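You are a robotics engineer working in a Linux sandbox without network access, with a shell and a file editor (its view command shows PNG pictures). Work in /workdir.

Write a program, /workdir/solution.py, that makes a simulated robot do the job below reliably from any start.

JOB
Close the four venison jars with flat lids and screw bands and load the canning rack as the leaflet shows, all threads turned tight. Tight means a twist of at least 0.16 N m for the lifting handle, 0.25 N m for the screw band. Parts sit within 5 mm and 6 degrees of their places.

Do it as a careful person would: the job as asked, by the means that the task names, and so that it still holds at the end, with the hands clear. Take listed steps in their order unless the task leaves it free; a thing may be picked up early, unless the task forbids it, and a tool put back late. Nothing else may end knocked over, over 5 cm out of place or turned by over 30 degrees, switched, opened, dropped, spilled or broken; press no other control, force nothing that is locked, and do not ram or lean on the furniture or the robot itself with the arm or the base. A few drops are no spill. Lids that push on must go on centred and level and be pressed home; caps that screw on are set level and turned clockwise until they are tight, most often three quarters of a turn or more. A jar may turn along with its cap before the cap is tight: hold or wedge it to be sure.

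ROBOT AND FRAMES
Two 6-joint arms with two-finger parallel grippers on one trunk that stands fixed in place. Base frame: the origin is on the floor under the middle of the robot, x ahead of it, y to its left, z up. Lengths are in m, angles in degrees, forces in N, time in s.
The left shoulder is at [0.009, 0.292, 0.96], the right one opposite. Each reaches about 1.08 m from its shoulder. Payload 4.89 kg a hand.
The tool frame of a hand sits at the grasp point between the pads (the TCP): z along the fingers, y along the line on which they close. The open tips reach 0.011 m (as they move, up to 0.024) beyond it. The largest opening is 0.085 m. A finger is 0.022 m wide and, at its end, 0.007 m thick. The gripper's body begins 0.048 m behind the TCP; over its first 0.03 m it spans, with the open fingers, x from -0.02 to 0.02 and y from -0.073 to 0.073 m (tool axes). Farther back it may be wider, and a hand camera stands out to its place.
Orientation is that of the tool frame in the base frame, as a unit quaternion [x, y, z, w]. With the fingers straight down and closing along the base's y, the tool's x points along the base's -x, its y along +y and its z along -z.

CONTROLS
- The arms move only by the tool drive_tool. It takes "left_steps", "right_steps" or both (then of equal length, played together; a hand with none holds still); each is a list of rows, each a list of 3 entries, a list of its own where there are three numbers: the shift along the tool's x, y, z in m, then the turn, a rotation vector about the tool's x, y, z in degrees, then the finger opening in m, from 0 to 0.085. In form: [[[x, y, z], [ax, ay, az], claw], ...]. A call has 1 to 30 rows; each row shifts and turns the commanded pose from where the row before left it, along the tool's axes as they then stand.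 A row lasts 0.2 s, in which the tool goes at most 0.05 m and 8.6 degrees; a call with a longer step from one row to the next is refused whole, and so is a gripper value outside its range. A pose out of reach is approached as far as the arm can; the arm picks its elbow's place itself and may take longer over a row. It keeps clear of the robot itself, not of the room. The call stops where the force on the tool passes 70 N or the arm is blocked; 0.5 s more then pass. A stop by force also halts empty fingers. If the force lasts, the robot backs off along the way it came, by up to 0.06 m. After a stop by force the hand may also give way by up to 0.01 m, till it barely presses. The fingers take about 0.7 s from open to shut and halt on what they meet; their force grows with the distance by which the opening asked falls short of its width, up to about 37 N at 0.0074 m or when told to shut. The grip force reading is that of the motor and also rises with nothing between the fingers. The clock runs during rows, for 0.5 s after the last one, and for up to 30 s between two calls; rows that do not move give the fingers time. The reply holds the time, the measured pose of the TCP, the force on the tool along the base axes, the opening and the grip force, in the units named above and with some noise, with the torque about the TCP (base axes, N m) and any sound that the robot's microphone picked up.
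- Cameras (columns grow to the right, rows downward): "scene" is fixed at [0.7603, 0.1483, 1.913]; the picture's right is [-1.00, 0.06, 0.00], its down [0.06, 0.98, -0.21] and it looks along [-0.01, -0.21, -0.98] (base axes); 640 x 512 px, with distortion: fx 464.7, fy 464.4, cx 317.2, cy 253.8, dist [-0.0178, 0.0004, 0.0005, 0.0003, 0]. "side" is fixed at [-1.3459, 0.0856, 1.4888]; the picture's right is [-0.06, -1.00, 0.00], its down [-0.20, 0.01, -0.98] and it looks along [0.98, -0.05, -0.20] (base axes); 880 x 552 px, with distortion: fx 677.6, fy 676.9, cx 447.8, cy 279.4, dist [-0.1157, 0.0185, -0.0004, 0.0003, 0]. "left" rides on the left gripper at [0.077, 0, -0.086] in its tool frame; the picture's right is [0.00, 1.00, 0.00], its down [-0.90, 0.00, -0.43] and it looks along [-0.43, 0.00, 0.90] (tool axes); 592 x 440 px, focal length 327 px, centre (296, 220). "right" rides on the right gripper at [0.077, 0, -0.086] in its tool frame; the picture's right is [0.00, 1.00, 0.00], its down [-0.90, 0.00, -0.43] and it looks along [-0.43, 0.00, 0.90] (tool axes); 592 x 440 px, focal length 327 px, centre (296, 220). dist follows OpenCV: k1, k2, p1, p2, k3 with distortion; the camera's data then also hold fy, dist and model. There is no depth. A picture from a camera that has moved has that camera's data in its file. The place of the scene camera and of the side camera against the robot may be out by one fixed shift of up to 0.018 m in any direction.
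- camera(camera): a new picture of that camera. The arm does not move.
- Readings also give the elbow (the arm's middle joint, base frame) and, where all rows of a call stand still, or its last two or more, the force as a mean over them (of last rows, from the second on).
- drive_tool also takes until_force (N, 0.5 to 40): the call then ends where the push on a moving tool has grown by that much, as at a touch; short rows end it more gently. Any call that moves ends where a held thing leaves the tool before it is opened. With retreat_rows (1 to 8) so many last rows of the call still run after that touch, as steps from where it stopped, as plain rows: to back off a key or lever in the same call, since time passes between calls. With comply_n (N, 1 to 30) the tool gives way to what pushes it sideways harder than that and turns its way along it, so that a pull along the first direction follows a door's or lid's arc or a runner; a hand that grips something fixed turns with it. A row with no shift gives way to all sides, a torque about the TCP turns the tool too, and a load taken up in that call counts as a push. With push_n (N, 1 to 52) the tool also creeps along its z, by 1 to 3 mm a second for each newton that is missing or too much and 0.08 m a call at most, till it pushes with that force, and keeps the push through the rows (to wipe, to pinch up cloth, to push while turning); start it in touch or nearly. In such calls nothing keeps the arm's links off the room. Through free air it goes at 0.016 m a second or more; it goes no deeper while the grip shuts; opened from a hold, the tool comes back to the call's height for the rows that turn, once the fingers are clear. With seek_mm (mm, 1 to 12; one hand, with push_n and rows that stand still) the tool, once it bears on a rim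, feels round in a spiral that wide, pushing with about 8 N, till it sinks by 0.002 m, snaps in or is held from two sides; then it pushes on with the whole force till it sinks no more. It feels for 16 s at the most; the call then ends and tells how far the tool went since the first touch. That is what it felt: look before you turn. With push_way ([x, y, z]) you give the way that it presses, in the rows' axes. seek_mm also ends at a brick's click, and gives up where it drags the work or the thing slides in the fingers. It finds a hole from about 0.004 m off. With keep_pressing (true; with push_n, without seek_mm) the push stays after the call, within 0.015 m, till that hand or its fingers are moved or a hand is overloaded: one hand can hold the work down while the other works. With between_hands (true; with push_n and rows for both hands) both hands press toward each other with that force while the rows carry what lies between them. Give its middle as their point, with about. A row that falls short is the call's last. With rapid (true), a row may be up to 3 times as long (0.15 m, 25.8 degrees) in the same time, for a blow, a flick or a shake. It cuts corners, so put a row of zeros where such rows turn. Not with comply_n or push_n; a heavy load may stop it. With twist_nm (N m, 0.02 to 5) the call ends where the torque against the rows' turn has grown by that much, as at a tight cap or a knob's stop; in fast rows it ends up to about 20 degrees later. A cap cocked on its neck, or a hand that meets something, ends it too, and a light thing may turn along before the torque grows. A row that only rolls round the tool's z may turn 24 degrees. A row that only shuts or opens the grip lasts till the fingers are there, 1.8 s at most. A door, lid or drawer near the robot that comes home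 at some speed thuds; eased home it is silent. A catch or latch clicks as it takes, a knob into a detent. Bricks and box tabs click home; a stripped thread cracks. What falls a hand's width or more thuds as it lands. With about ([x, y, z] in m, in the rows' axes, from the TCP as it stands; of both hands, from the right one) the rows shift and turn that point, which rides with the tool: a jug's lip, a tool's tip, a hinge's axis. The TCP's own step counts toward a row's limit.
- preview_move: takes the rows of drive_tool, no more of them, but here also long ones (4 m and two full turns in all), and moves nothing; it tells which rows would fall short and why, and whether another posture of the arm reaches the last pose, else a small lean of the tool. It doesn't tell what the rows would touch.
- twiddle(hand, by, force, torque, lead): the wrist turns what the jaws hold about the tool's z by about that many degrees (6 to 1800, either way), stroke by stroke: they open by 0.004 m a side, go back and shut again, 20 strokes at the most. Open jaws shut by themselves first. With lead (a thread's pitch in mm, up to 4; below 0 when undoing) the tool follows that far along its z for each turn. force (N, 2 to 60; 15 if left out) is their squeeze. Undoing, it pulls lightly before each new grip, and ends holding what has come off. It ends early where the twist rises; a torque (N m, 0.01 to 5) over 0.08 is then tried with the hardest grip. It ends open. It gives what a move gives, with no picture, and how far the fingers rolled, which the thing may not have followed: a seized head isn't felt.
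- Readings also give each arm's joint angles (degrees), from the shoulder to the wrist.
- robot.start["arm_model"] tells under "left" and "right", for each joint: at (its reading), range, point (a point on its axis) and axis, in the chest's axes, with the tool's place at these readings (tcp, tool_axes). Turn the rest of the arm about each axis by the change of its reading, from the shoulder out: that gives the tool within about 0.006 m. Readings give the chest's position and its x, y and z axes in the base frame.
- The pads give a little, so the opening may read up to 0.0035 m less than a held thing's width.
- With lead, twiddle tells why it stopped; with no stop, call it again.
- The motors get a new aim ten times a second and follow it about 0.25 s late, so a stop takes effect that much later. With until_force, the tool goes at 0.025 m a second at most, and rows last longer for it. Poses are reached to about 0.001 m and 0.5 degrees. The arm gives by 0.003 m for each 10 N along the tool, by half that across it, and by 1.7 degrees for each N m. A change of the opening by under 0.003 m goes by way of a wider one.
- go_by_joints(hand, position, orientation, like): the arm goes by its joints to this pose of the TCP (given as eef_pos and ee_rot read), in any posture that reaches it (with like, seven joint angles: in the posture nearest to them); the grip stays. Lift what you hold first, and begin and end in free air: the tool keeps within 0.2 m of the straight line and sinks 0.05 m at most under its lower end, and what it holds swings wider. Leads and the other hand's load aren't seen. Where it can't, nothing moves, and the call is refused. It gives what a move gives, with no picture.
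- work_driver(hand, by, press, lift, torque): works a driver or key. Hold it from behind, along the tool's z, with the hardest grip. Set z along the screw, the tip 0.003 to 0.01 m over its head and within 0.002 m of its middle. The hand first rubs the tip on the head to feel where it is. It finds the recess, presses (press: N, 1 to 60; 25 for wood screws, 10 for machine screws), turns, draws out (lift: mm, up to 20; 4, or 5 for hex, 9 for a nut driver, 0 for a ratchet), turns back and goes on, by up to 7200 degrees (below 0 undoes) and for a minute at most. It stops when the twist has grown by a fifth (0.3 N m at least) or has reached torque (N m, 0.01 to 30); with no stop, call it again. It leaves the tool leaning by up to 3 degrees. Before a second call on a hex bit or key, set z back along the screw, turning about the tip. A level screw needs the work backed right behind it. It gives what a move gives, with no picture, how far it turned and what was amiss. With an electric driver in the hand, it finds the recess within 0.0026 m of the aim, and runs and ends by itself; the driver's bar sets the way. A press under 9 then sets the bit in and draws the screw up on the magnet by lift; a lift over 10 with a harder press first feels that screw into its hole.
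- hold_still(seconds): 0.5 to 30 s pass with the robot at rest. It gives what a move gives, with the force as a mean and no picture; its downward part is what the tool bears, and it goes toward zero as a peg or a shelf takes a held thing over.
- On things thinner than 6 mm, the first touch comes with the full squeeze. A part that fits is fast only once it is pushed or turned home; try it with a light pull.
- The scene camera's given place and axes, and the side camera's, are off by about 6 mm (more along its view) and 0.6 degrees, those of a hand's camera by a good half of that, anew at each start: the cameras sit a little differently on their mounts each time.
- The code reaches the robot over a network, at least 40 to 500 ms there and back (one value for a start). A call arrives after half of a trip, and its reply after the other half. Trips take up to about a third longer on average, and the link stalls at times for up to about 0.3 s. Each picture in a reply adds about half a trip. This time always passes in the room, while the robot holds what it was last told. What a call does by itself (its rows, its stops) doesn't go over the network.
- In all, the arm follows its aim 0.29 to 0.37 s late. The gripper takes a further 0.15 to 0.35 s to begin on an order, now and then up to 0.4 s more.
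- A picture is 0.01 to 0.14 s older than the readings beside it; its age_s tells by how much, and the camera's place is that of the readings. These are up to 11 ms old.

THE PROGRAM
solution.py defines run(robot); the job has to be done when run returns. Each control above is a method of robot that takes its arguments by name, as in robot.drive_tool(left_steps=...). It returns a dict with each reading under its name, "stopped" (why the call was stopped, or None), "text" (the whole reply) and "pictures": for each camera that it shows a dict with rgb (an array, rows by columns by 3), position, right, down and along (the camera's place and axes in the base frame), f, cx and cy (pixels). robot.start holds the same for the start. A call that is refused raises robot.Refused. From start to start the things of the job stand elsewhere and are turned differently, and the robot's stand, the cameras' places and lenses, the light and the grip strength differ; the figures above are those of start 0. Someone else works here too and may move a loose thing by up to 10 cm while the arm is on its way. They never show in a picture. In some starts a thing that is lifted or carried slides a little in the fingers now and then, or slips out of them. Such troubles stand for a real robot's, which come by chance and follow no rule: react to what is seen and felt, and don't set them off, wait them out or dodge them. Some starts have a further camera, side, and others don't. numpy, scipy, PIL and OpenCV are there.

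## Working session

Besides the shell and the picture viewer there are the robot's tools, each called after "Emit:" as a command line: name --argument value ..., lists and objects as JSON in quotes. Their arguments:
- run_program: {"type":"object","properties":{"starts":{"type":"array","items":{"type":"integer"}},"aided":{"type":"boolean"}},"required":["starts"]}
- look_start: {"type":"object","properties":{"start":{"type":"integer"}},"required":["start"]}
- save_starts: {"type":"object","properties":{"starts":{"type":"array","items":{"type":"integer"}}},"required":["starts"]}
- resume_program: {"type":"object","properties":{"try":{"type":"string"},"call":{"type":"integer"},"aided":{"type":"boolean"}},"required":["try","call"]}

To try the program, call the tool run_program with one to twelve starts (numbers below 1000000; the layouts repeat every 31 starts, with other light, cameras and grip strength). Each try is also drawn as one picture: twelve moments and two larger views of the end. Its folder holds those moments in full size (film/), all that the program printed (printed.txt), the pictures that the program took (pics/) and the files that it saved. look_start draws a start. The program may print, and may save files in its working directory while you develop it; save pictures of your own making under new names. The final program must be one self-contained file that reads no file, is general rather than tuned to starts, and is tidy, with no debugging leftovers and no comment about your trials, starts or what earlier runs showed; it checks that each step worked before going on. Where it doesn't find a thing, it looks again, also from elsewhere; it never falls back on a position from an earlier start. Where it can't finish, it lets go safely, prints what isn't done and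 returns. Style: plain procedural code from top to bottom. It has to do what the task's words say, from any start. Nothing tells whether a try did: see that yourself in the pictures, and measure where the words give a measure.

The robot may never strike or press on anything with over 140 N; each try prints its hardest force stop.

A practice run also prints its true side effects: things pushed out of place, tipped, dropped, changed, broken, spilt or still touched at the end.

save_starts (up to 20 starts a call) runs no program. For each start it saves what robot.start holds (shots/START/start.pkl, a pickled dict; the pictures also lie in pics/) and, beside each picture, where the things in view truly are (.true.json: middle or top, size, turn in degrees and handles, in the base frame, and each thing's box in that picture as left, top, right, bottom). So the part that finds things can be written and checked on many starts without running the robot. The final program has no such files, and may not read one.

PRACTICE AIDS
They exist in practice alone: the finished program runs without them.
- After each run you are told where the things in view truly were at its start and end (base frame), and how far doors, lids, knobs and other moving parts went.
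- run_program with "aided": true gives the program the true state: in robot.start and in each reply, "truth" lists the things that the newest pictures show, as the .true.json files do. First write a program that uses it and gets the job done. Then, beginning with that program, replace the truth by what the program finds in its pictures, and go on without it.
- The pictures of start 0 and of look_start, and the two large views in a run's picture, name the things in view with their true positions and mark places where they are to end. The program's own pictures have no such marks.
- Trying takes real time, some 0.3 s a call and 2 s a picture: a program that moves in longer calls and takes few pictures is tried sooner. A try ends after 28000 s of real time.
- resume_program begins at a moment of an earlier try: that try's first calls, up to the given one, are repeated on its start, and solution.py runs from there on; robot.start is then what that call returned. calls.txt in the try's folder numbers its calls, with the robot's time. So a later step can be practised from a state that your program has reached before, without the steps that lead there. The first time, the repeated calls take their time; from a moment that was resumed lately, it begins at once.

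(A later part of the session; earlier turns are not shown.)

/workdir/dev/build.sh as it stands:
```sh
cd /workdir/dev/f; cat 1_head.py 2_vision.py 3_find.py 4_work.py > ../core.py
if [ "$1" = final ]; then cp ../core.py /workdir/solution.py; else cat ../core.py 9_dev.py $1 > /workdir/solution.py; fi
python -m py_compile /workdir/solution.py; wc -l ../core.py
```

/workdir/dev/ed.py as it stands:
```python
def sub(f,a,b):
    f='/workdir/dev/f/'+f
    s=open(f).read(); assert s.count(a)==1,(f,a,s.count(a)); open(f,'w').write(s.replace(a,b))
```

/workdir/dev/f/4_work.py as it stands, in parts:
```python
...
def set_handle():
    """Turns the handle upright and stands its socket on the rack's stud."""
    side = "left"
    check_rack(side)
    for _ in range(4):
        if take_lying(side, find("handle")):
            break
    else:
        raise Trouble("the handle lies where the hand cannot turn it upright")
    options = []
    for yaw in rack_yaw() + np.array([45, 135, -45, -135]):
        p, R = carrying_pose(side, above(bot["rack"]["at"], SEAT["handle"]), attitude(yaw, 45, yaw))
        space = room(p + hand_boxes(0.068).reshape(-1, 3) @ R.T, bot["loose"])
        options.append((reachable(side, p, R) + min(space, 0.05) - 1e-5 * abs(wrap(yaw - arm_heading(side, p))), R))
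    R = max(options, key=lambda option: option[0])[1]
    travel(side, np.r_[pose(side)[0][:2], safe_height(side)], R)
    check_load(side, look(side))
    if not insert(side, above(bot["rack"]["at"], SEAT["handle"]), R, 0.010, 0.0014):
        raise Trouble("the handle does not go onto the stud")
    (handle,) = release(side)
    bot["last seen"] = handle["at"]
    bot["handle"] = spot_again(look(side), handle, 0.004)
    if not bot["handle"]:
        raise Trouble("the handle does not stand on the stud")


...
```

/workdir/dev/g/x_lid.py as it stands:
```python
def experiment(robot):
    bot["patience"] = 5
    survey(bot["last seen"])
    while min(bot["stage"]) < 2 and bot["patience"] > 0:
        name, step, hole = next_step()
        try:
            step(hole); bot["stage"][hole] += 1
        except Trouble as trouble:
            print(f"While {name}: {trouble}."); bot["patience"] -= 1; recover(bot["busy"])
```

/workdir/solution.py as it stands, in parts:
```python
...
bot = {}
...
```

```bash
cd /workdir; cp solution.py dev/g/probe_grid.py; cp dev/final_039.py solution.py; cut -c1-130 runs/042_start102/printed.txt | head -50
```

```text
  2.4   2.4 [ 2.5  2.  -0.2] [ 2.2  2.3 -4.6] [1.4, 0.3, 0.4] [-0.02, -0.04, 0.01] 
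 -2.4   2.4 [-2.2  3.1 -0.4] [-2.2  3.1 -4.6] [0.0, 0.0, 0.6] [-0.08, -0.04, 0.03] 
  2.4  -2.4 [ 2.5 -1.9  0.2] [ 2.4 -2.4 -4.5] [-1.1, -0.5, 0.5] [-0.03, -0.01, 0.05] 
 -2.4  -2.4 [-2.7 -2.5 -0.1] [-2.9 -2.6 -4.5] [0.9, -1.3, 0.8] [0.02, 0.0, -0.02] 
 -1.6   2.4 [-1.1  2.2 -0.1] [-0.7  1.5 -6.3] [-0.6, -0.6, -1.4] [-0.04, -0.04, 0.0] 
  1.6   2.4 [1.4 1.9 0.2] [ 0.7  2.1 -6.1] [-0.3, -0.8, -0.7] [-0.04, 0.11, -0.02] 
  2.4  -1.6 [ 2.8 -1.8  0.1] [ 2.3 -2.4 -4.5] [0.6, 0.1, 1.1] [-0.04, 0.01, -0.02] 
  2.4   1.6 [2.4 1.9 0.2] [ 2.7  1.6 -4.7] [-0.3, -0.6, 1.2] [0.0, -0.02, 0.02] 
 -2.4  -1.6 [-2.  -0.4 -0.1] [-2.7 -0.1 -4.5] [-0.6, 0.3, 0.0] [-0.04, -0.03, -0.01] 
 -2.4   1.6 [-2.6  1.   0.3] [-2.   1.3 -4.6] [-0.1, 0.1, -0.5] [0.02, -0.06, 0.03] 
 -1.6  -2.4 [-1.3 -1.7  0.4] [-1.7 -1.4 -4.6] [-0.1, 0.0, 0.5] [0.05, 0.0, 0.02] 
  1.6  -2.4 [ 1.6 -2.7 -0.4] [ 1.5 -2.7 -4.5] [-0.3, -0.2, 1.2] [-0.02, -0.06, 0.0] 
  0.8   2.4 [0.7 2.1 0.3] [  0.2   2.  -11. ] [0.3, 0.2, -0.7] [0.03, 0.0, 0.03] IN
  2.4   0.8 [2.1 0.4 0.3] [ 2.2  0.5 -4.6] [-0.1, 0.1, 1.2] [-0.03, -0.01, 0.01] 
 -0.8   2.4 [-0.3  2.6 -0.2] [-0.6  2.6 -6.7] [-0.1, 0.3, -0.4] [0.04, -0.02, 0.0] 
  2.4  -0.8 [ 2.3 -1.1 -0.2] [ 2.9 -0.6 -4.8] [-0.5, 0.0, 0.7] [-0.01, -0.04, 0.01] 
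 -2.4  -0.8 [-3.2 -1.   0.1] [-3.2 -1.2 -4.6] [0.5, 0.4, 1.5] [0.01, -0.07, 0.03] 
 -2.4   0.8 [-3.1  1.1  0.7] [-3.5  0.4 -4.4] [0.6, 0.4, 0.9] [0.0, -0.05, 0.01] 
 -0.8  -2.4 [-0.1 -2.3 -0.4] [-0.4 -1.7 -4.7] [0.4, -0.8, 0.3] [0.0, -0.02, -0.03] 
  0.8  -2.4 [ 0.6 -3.  -0.6] [ 0.1 -2.6 -4.5] [1.0, 0.6, 0.2] [0.0, -0.02, -0.03] 
  0.0   2.4 [ 0.5  2.6 -0.5] [ 0.4  3.6 -4.7] [0.3, 0.2, -0.1] [0.02, 0.0, 0.03] 
  2.4   0.0 [ 2.6 -0.8  1.3] [ 2.4 -1.2 -4.6] [-0.3, -0.9, 0.2] [-0.03, 0.02, -0.01] 
 -2.4   0.0 [-3.  -0.3 -0.1] [-2.3  0.5 -4.6] [0.4, 0.7, 0.8] [-0.01, -0.05, 0.02] 
  0.0  -2.4 [ 0.2 -1.7  0.6] [-0.5 -2.2 -4.5] [0.1, -0.9, 0.3] [-0.02, -0.03, 0.03] 
 -1.6  -1.6 [-1.8 -1.5  0.1] [-1.6 -1.4 -4.7] [0.0, 0.6, 0.8] [-0.01, -0.05, 0.01] 
 -1.6   1.6 [-1.4  1.  -0.7] [-1.4  1.6 -7. ] [0.8, -1.3, -1.7] [-0.02, -0.08, 0.02] 
  1.6  -1.6 [ 1.1 -1.7 -0.3] [ 1.6 -2.  -4.4] [0.1, -0.3, 1.1] [0.02, -0.02, -0.01] 
  1.6   1.6 [1.4 1.4 0. ] [  0.3  -0.2 -14.8] [0.5, -4.7, -0.9] [0.09, -0.01, -0.02] IN
  0.8   1.6 [ 0.3  1.8 -0.1] [ -0.6   1.6 -14.7] [-3.3, 0.7, -1.1] [0.06, -0.22, -0.08] IN
  1.6   0.8 [ 1.1  1.2 -0.6] [ 0.9  0.7 -6.6] [0.4, -0.4, -0.9] [-0.05, 0.12, -0.02] 
 -1.6   0.8 [-1.7  0.9 -0.2] [-2.3  1.1 -4.3] [-0.3, -0.6, 0.8] [-0.02, 0.02, 0.02] 
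 -0.8   1.6 [-0.9  1.7 -0.1] [ -0.1   1.9 -12.7] [-1.3, -0.2, -1.9] [-0.02, 0.04, -0.01] IN
  0.8  -1.6 [ 0.7 -1.4  0.9] [ 1.3 -2.  -4.4] [0.4, 0.4, 0.3] [-0.04, 0.02, 0.0] 
  1.6  -0.8 [ 1.7 -0.7  0.5] [ 2.  -0.7 -4.6] [1.1, -0.2, -0.4] [-0.01, -0.03, 0.0] 
 -1.6  -0.8 [-1.4 -1.  -0.1] [-2.  -0.5 -4.7] [-0.1, -0.2, -0.1] [0.03, -0.07, -0.02] 
 -0.8  -1.6 [-0.6 -2.   0. ] [-0.2 -1.8 -4.4] [-0.6, -0.3, -0.6] [0.02, 0.0, 0.03] 
  0.0   1.6 [-0.2  2.   0.1] [ -1.    2.5 -14.5] [-3.4, 1.8, -3.3] [-0.06, -0.19, -0.03] IN
  1.6   0.0 [ 1.3 -0.5  0.4] [ 0.8 -0.2 -4.5] [0.1, 0.1, 0.5] [-0.01, -0.03, -0.02] 
 -1.6   0.0 [-1.3  0.   0.1] [ -1.8   1.3 -13.5] [0.2, 0.1, -2.1] [0.1, 0.03, -0.02] IN
  0.0  -1.6 [ 0.4 -1.5 -0.1] [ 0.1 -1.4 -4.3] [0.0, -0.5, -0.3] [-0.04, -0.1, 0.01] 
  0.8   0.8 [ 1.1  1.1 -0.2] [ 0.9  1.3 -5. ] [-0.4, -0.1, 0.3] [0.05, 0.06, 0.02] 
 -0.8   0.8 [-1.   0.5  0. ] [-0.7  0.6 -6. ] [0.7, 0.6, -1.9] [0.12, 0.0, -0.02] 
  0.8  -0.8 [ 0.9 -0.6  0.3] [ 0.4 -0.4 -0.3] [0.2, 0.7, -0.6] [0.08, 0.17, 0.0] 
 -0.8  -0.8 [-0.8 -0.6  0.2] [-0.7 -0.5 -0.2] [2.4, 0.9, 0.3] [0.2, -0.17, -0.01] 
  0.0   0.8 [0.2 0.6 0.2] [ 0.3  0.9 -1.1] [-0.3, 1.5, -0.8] [0.12, 0.09, -0.02] 
  0.8   0.0 [ 1.2  0.  -0.2] [ 1.2  0.2 -0.9] [-1.8, 1.0, -1.3] [0.24, 0.31, -0.03] 
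 -0.8   0.0 [-0.6  0.2 -0.3] [-0.6  0.4 -0.9] [0.0, 0.2, -1.4] [0.15, -0.05, -0.02] 
  0.0  -0.8 [ 0.2 -1.2 -0.1] [ 0.1 -0.8 -0.3] [0.2, -0.7, -1.5] [-0.01, 0.01, -0.01] 
  0.0   0.0 [-0.5 -0.3  0.2] [-1.3  0.4 -8.9] [-2.0, 2.3, -1.5] [0.16, 0.2, -0.02] 
[{'name': 'canning rack', 'centre': [0.619, 0.1, 0.938], 'size': [0.208, 0.208, 0.049], 'yaw': -44.0, 'tilt': 0, 'foot_top_z': [0.
```

```bash
cd /workdir; cat dev/f/x_drop.py; echo ----; cat dev/f/x_early.py; echo ----; grep -n -B14 -A22 "lid slipped" runs/029_start51/log.txt | cut -c1-200; echo; grep -n -B6 -A3 "jar slipped" runs/029_start36/log.txt runs/026_start1/log.txt | cut -c1-220
```

```text
# ---- fault injection (development only)
_F = {}
def _fault(k):
    h = "left" if "left_steps" in k else "right"; held = bot["held"][h]; rows = k[h + "_steps"]
    if "rng" not in _F:
        g = _F["rng"] = np.random.default_rng(int(abs(bot["now"]["left_eef_pos"][0] * 1e4) + abs(bot["now"]["right_eef_pos"][1] * 1e6)) + _SEED)
        _F["plan"] = {kind: [int(g.integers(n)), g.uniform(0.04, 0.14) if g.random() < 0.6 else g.uniform(0.14, 0.3)] for kind, n in _KINDS}
        _log("plan", _F["plan"])
    if not held or held["kind"] not in _F["plan"] or len(k) > 1: return k
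    nth, far = _F["plan"][held["kind"]]
    if held["kind"] != "handle" and bot["stage"].index(min(bot["stage"])) < nth: return k
    for i, r in enumerate(rows):
        held["way"] = held.get("way", 0) + np.linalg.norm(r[0])
        if held["way"] > far:
            del _F["plan"][held["kind"]]; _log("FAULT", held["kind"], round(far, 3), pose(h)[0])
            w = min(width(h) + 0.008, 0.085)
            return {h + "_steps": rows[:i] + [[r[0], r[1], w]] + [[[0, 0, 0], [0, 0, 0], w]] * 4 + [[[0, 0, 0], [0, 0, 0], 0.0]] * 7}
    return k
_SEED = 0
_KINDS = (("jar", 4), ("lid", 4), ("band", 4), ("handle", 1))
----

# ---- fault injection (development only): early drops, about every second first pick
_F = {"done": set()}
def _fault(k):
    h = "left" if "left_steps" in k else "right"; held = bot["held"][h]; rows = k[h + "_steps"]
    if "rng" not in _F:
        _F["rng"] = np.random.default_rng(int(abs(bot["now"]["left_eef_pos"][0] * 1e4) + abs(bot["now"]["right_eef_pos"][1] * 1e6)))
        bot["patience"] = 34
    if not held or len(k) > 1: return k
    if "far" not in held:
        key = (held["kind"], tuple(bot["stage"])); g = _F["rng"]
        held["far"] = g.uniform(0.02, 0.075) if key not in _F["done"] and g.random() < _P[held["kind"]] else 1e9
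        _F["done"].add(key)
    for i, r in enumerate(rows):
        held["way"] = held.get("way", 0) + np.linalg.norm(r[0])
        if held["way"] > held["far"]:
            _log("FAULT", held["kind"], round(held["way"], 3), pose(h)[0]); held["far"] = 1e9
            w = min(width(h) + 0.008, 0.085)
            return {h + "_steps": rows[:i] + [[r[0], r[1], w]] + [[[0, 0, 0], [0, 0, 0], w]] * 4 + [[[0, 0, 0], [0, 0, 0], 0.0]] * 7}
    return k
_P = {"jar": 0.4, "lid": 0.6, "band": 0.6, "handle": 1}
----
240-[963.1 1964]   load lid [0.5745 0.18   1.0368] az 55 tilt 0.3 e 0.00 c 0.00 err [-0.5 -0.   1.8] ttilt 1 tool [-4.6 -0.1 15.7]
241-[972.2]   #320 touch<insert right {'until_force': 3} [0.5684, 0.1789, 1.0285] F [-0.6, -0.1, 0.4] M [0.02, 0.03, 0.02] w 0.0538 row 10 (right hand): the force on the tool changed by as mu
242-[974.9 1975] look v086_right_cover
243-[974.9 1975]   again lid -> lid [0.573  0.1795 1.0128] az -180 tilt 0.0 e 0.77 c 1.00 err [-0.   0.5  1.8] ttilt 0 moved [-0.6 -0.2  1.2]
244-[974.9 1975] STEP #323 laying a lid 3 [2, 2, 2, 1] loose bababababohali
245-[974.9 1975]   grasp lid -0.0011 gap 0.084 lean 42 to -17
246-[984.3 1982] look v087_right_pick
247-[984.3 1982]   again lid -> lid [ 0.9364 -0.028   0.9335] az -180 tilt 0.0 e 0.76 c 1.00 err [-0.6 -0.   1.5] ttilt 0 moved [ 0.2 -0.3  0.6]
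248-[991.1]   #330 touch<pick right {'until_force': 6} [0.9282, -0.0259, 0.949] F [0.3, 0.1, 1.6] M [0.01, 0.0, -0.01] w 0.0688 
249-[992.2 1988] look v088_right_pick
250-[992.2 1988]   again lid -> lid [ 0.9367 -0.0281  0.9337] az -180 tilt 0.0 e 0.75 c 1.00 err [-0.3 -0.1  1.7] ttilt 0 moved [ 0.2 -0.   0.2]
251-[994.8 1990]   grip 0.0 0.0542 31.7
252-[997.2 1994] SOUND ['heard: thud']
253-[999.5]   #336 move<rise right {} [0.8966, -0.0148, 1.081] F [-0.4, 1.2, -0.8] M [0.03, -0.02, 0.01] w 0.0 row 4 (right hand): the held thing left the tool; the comma
254:[999.5 1994] PRINT While laying a lid: the lid slipped out of the fingers.
255-[1005.6 1999] look v089_right_survey
256-[1007.3 2001] look v090_right_survey
257-[1007.3 2017]   scan jar [1.0628 0.2152 0.9603] az -49 tilt 92.5 e 0.45 c 0.89 err [429.8 105.2  -5.7] ttilt 0
258-[1007.3 2020]   scan lid [ 0.8973 -0.0243  0.928 ] az 43 tilt 14.9 e 0.63 c 1.00 err [ 0.3 -0.3 -1. ] ttilt 19
259-[1007.3 2022]   scan band [ 0.7816 -0.1762  0.9217] az 148 tilt 1.2 e 0.68 c 1.00 err [-0.4 -0.2 -0.3] ttilt 0
260-[1007.3 2022]   scan band [ 0.6966 -0.0045  0.9209] az 26 tilt 1.3 e 0.67 c 1.00 err [-1.4  0.5 -1.1] ttilt 0
261-[1007.3 2026] STEP #343 laying a lid 3 [2, 2, 2, 1] loose bababababohajali
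262-[1007.3 2026]   grasp lid -0.0002 gap 0.071 lean 36 to 6
263-[1038.3 2042] look v091_right_pick
264-[1038.3 2043]   again lid -> lid [ 0.8971 -0.0246  0.9297] az 43 tilt 14.9 e 0.70 c 1.00 err [ 0.1 -0.6  0.7] ttilt 19 moved [-0.2 -0.3  1.7]
265-[1047.2]   #351 touch<pick right {'until_force': 6} [0.8912, -0.0273, 0.9477] F [-0.5, -0.5, 3.3] M [-0.1, 0.04, 0.0] w 0.0683 
266-[1051.8 2052] look v092_right_pick
267-[1051.8 2053]   again lid -> lid [ 0.899  -0.0238  0.9288] az 43 tilt 14.9 e 0.67 c 1.00 err [0.  0.2 0.8] ttilt 19 moved [ 1.9  0.7 -1. ]
268-[1054.3 2054]   grip 0.0 0.0545 31.8
269-[1063.5 2062] look v093_right_cover
270-[1063.5 2063]   load lid [0.4376 0.1139 1.0559] az -166 tilt 1.4 e 0.00 c 0.00 err [-0.4 -0.1  0.9] ttilt 1 tool [-6.9 -0.1 18.1]
271-[1063.5 2064]   again jar -> jar [0.5021 0.1217 0.9654] az -180 tilt 0.0 e 0.52 c 0.99 err [ 0.1  0.7 -0.6] ttilt 0 moved [ 0.2  1.2 -0.6]
272-[1070.9 2070] look v094_right_insert
273-[1070.9 2072]   load lid [0.4996 0.1204 1.0374] az 12 tilt 0.4 e 0.00 c 0.00 err [-0.4  0.4  1.4] ttilt 1 tool [-6.8 -0.1 17.9]
274-[1079.8]   #373 touch<insert right {'until_force': 3} [0.5002, 0.1218, 1.0326] F [0.4, 0.4, 1.0] M [-0.03, -0.01, -0.04] w 0.0545 row 11 (right hand): the force on the tool changed by as mu
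275-[1082.7 2081] look v095_right_cover
276-[1082.7 2081]   again lid -> lid [0.5017 0.1218 1.013 ] az -180 tilt 0.0 e 0.70 c 1.00 err [-0.3 -0.2  2. ] ttilt 0 moved [-0.4  0.   1.4]

runs/029_start36/log.txt-74-[318.1 950]   again jar -> jar [0.3975 0.0954 0.9603] az -180 tilt 0.0 e 0.50 c 0.91 err [ 0.5 -0.6  0.3] ttilt 0 moved [-0.1  0.1  0.1]
runs/029_start36/log.txt-75-[330.5]   #92 touch<pick left {'until_force': 6} [0.3985, 0.0962, 0.9832] F [-0.5, 0.3, 0.3] M [-0.01, 0.01, 0.03] w 0.0856 
runs/029_start36/log.txt-76-[333.3 963] look v033_left_pick
runs/029_start36/log.txt-77-[333.3 964]   again jar -> jar [0.3976 0.0955 0.9607] az -180 tilt 0.0 e 0.49 c 0.70 err [ 0.6 -0.5  0.7] ttilt 0 moved [0.1 0.1 0.4]
runs/029_start36/log.txt-78-[337.0 967]   grip 0.0 0.0593 29.6
runs/029_start36/log.txt-79-[340.8]   #98 move<pick left {} [0.3979, 0.0923, 1.0449] F [-0.7, 1.2, -0.5] M [-0.02, 0.0, 0.01] w 0.0 row 3 (left hand): the held thing left the tool; the comman
runs/029_start36/log.txt:80:[340.8 972] PRINT While loading a jar: the jar slipped out of the fingers.
runs/029_start36/log.txt-81-[352.2 983] look v034_left_survey
runs/029_start36/log.txt-82-[354.7 986] look v035_left_survey
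runs/029_start36/log.txt-83-[354.7 993]   scan jar [0.4045 0.1008 0.96  ] az -122 tilt 0.3 e 0.53 c 0.99 err [ 0.5 -0.2  0. ] ttilt 0
--
runs/026_start1/log.txt-60-[275.1 1043]   again jar -> jar [0.3864 0.0434 0.9599] az -180 tilt 0.0 e 0.49 c 0.94 err [ 0.4 -0.6 -0.1] ttilt 0 moved [-0.1 -0.1  0.7]
runs/026_start1/log.txt-61-[282.5]   #62 touch<pick left {'until_force': 6} [0.3847, 0.0434, 0.9814] F [0.1, 0.2, -0.1] M [-0.01, -0.02, -0.02] w 0.0852 
runs/026_start1/log.txt-62-[287.4 1052] look v028_left_pick
runs/026_start1/log.txt-63-[287.4 1053]   again jar -> jar [0.386  0.0435 0.9606] az -180 tilt 0.0 e 0.45 c 0.80 err [ 0.  -0.5  0.6] ttilt 0 moved [-0.4  0.2  0.7]
runs/026_start1/log.txt-64-[290.5 1055]   grip 0.0 0.0601 29.8
runs/026_start1/log.txt-65-[293.8]   #70 move<pick left {} [0.3853, 0.0432, 1.0431] F [0.2, -0.2, -0.7] M [0.01, -0.05, -0.02] w 0.0 row 3 (left hand): the held thing left the tool; the comman
runs/026_start1/log.txt:66:[293.8 1058] PRINT While loading a jar: the jar slipped out of the fingers.
runs/026_start1/log.txt-67-[300.4 1063] look v029_left_survey
runs/026_start1/log.txt-68-[302.3 1065] look v030_left_survey
runs/026_start1/log.txt-69-[302.3 1098]   scan jar [0.3729 0.0393 0.9603] az -83 tilt 0.7 e 0.48 c 0.99 err [-0.1 -0.7  0.3] ttilt 0
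```

```bash
cd /workdir; for s in 35 37 41 42 43 44 45 46; do echo "== $s"; head -30 runs/032_start$s/printed.txt | cut -c1-110; done | head -150
```

```text
== 35
[262.5] While loading a jar: the left arm met something on its way.
[424.9] While loading a jar: the jar slipped out of the fingers.
[590.4] While laying a lid: the lid slipped out of the fingers.
[757.1] While laying a lid: the lid slipped out of the fingers.
[880.7] While laying a lid: a lid is no longer where it was.
[950.1] While laying a lid: a lid is no longer where it was.
[1048.5] While laying a lid: the fingers did not close on the lid.
[1127.5] While laying a lid: the lid slipped out of the fingers.
[1759.9] While laying a lid: no loose lid is to be seen.
[2402.7] While laying a lid: no loose lid is to be seen.
[3015.4] While laying a lid: no loose lid is to be seen.
[3639.4] While laying a lid: no loose lid is to be seen.
[4233.9] While laying a lid: no loose lid is to be seen.
[4284.8] Not done: laying a lid and what follows it.
== 37
[325.4] While loading a jar: the jar slipped out of the fingers.
[434.9] While loading a jar: the jar slipped out of the fingers.
[597.0] While laying a lid: the lid slipped out of the fingers.
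[707.5] While laying a lid: the lid slipped out of the fingers.
[823.3] While laying a lid: the lid slipped out of the fingers.
[1552.3] While laying a lid: no loose lid is to be seen.
[2261.4] While laying a lid: no loose lid is to be seen.
[2924.9] While laying a lid: no loose lid is to be seen.
[3638.1] While laying a lid: no loose lid is to be seen.
[4291.4] While laying a lid: no loose lid is to be seen.
[4358.8] Not done: laying a lid and what follows it.
== 41
[414.5] While loading a jar: the jar slipped out of the fingers.
[521.9] While laying a lid: the lid slipped out of the fingers.
[638.2] While laying a lid: the lid slipped out of the fingers.
[685.1] While laying a lid: the lid is not between the fingers.
[725.7] While laying a lid: the lid is not between the fingers.
[835.9] While laying a lid: a lid is no longer where it was.
[890.8] While laying a lid: a lid is no longer where it was.
[956.8] While laying a lid: a lid is no longer where it was.
[1009.9] While laying a lid: a lid is no longer where it was.
[1053.7] While laying a lid: a lid is no longer where it was.
[1119.0] While laying a lid: a lid is no longer where it was.
[1180.4] While laying a lid: a lid is no longer where it was.
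[1251.9] While laying a lid: the lid slipped out of the fingers.
[1368.8] While laying a lid: the lid slipped out of the fingers.
[1423.8] While laying a lid: the lid is not between the fingers.
[1473.5] While laying a lid: the lid is not between the fingers.
[1519.1] While laying a lid: the lid is not between the fingers.
[1573.8] While laying a lid: the lid slipped out of the fingers.
[1627.9] While laying a lid: the right arm falls short of its aim.
[1679.8] While laying a lid: the lid is not between the fingers.
[1906.3] While screwing a band on: the band slipped out of the fingers.
[2065.8] While screwing a band on: the band slipped out of the fingers.
[2209.2] While screwing a band on: the band slipped out of the fingers.
[2575.4] While fitting the handle: the handle slipped out of the fingers.
[2818.8] Done.
== 42
[378.2] While loading a jar: the jar slipped out of the fingers.
[604.6] While laying a lid: the lid slipped out of the fingers.
[729.1] While laying a lid: the lid slipped out of the fingers.
[1476.0] While laying a lid: no loose lid is to be seen.
[2200.3] While laying a lid: no loose lid is to be seen.
[2895.2] While laying a lid: no loose lid is to be seen.
[3619.6] While laying a lid: no loose lid is to be seen.
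[4263.4] While laying a lid: no loose lid is to be seen.
[4921.2] While laying a lid: no loose lid is to be seen.
[4980.3] Not done: laying a lid and what follows it.
== 43
[432.0] While loading a jar: the jar slipped out of the fingers.
[549.5] While laying a lid: the lid slipped out of the fingers.
[608.8] While laying a lid: the fingers did not close on the lid.
[733.6] While laying a lid: the lid slipped out of the fingers.
[787.7] While laying a lid: the lid is not between the fingers.
[846.4] While laying a lid: the lid is not between the fingers.
[1042.7] While laying a lid: the lid slipped out of the fingers.
[1265.0] While screwing a band on: the band slipped out of the fingers.
[1425.5] While screwing a band on: the band slipped out of the fingers.
[1580.0] While screwing a band on: the band slipped out of the fingers.
[1963.8] While fitting the handle: the handle slipped out of the fingers.
[2211.4] Done.
== 44
[358.0] While loading a jar: the jar slipped out of the fingers.
[508.9] While laying a lid: the lid slipped out of the fingers.
[623.4] While laying a lid: the lid slipped out of the fingers.
[681.9] While laying a lid: the lid is not between the fingers.
[810.5] While laying a lid: the lid slipped out of the fingers.
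[984.1] While screwing a band on: the band slipped out of the fingers.
[1144.4] While screwing a band on: the band slipped out of the fingers.
[1302.8] While screwing a band on: the band slipped out of the fingers.
[1778.9] While fitting the handle: the handle slipped out of the fingers.
[2011.3] Done.
== 45
[236.8] While loading a jar: a jar is no longer where it was.
[560.6] While laying a lid: the lid slipped out of the fingers.
[616.5] While laying a lid: the lid is not between the fingers.
[672.4] While laying a lid: the lid is not between the fingers.
[805.3] While laying a lid: the lid slipped out of the fingers.
[921.0] While laying a lid: the lid slipped out of the fingers.
[1564.7] While laying a lid: no loose lid is to be seen.
[2247.8] While laying a lid: no loose lid is to be seen.
[2877.2] While laying a lid: no loose lid is to be seen.
[3564.9] While laying a lid: no loose lid is to be seen.
[4177.1] While laying a lid: no loose lid is to be seen.
[4240.9] Not done: laying a lid and what follows it.
== 46
[272.9] While loading a jar: the jar slipped out of the fingers.
[467.1] While loading a jar: a jar is no longer where it was.
[631.3] While laying a lid: the lid slipped out of the fingers.
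[749.1] While laying a lid: the lid slipped out of the fingers.
[920.3] While screwing a band on: the band slipped out of the fingers.
[1180.5] While screwing a band on: the band slipped out of the fingers.
[1670.6] While fitting the handle: the handle slipped out of the fingers.
[1898.7] Done.
```

```bash
cd /workdir; export PYTHONPATH=$PYTHONPATH:/workdir/dev; cp -r dev/f dev/f_039; python - <<'EOF'
from ed import sub
sub('/workdir/dev/f/4_work.py','R, 0.010, 0.0014)','R, 0.010, 0.001)')
EOF
grep -n "0.010, 0.001" dev/f/4_work.py
sed -e 's/^_P = .*/_P = {"jar": 0, "lid": 0.6, "band": 0, "handle": 0}/' -e 's/g.uniform(0.02, 0.075)/g.uniform(0.04, 0.10)/' dev/f/x_early.py > dev/f/x_lid.py
cat >> dev/f/x_lid.py <<'EOF'

_ns = next_step
def next_step():
    r = _ns()
    if min(bot["stage"]) >= 2: bot["patience"] = 0
    return r
EOF
cp dev/f/x_lid.py dev/x_lid_copy.py; bash dev/build.sh x_lid.py; tail -12 solution.py
```

```text
345:    if not insert(side, above(bot["rack"]["at"], SEAT["handle"]), R, 0.010, 0.0014):
1247 ../core.py
        if held["way"] > held["far"]:
            _log("FAULT", held["kind"], round(held["way"], 3), pose(h)[0]); held["far"] = 1e9
            w = min(width(h) + 0.008, 0.085)
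            return {h + "_steps": rows[:i] + [[r[0], r[1], w]] + [[[0, 0, 0], [0, 0, 0], w]] * 4 + [[[0, 0, 0], [0, 0, 0], 0.0]] * 7}
    return k
_P = {"jar": 0, "lid": 0.6, "band": 0, "handle": 0}

_ns = next_step
def next_step():
    r = _ns()
    if min(bot["stage"]) >= 2: bot["patience"] = 0
    return r
Traceback (most recent call last):
  File "<stdin>", line 2, in <module>
  File "/workdir/dev/ed.py", line 3, in sub
    s=open(f).read(); assert s.count(a)==1,(f,a,s.count(a)); open(f,'w').write(s.replace(a,b))
      ~~~~^^^
FileNotFoundError: [Errno 2] No such file or directory: '/workdir/dev/f//workdir/dev/f/4_work.py'
```

```bash
cd /workdir; export PYTHONPATH=$PYTHONPATH:/workdir/dev; python - <<'EOF'
from ed import sub
sub('4_work.py','R, 0.010, 0.0014)','R, 0.010, 0.001)')
EOF
grep -n "0.010, 0.001" dev/f/4_work.py; rm dev/x_lid_copy.py; bash dev/build.sh x_lid.py
```

```text
345:    if not insert(side, above(bot["rack"]["at"], SEAT["handle"]), R, 0.010, 0.001):
1247 ../core.py
```

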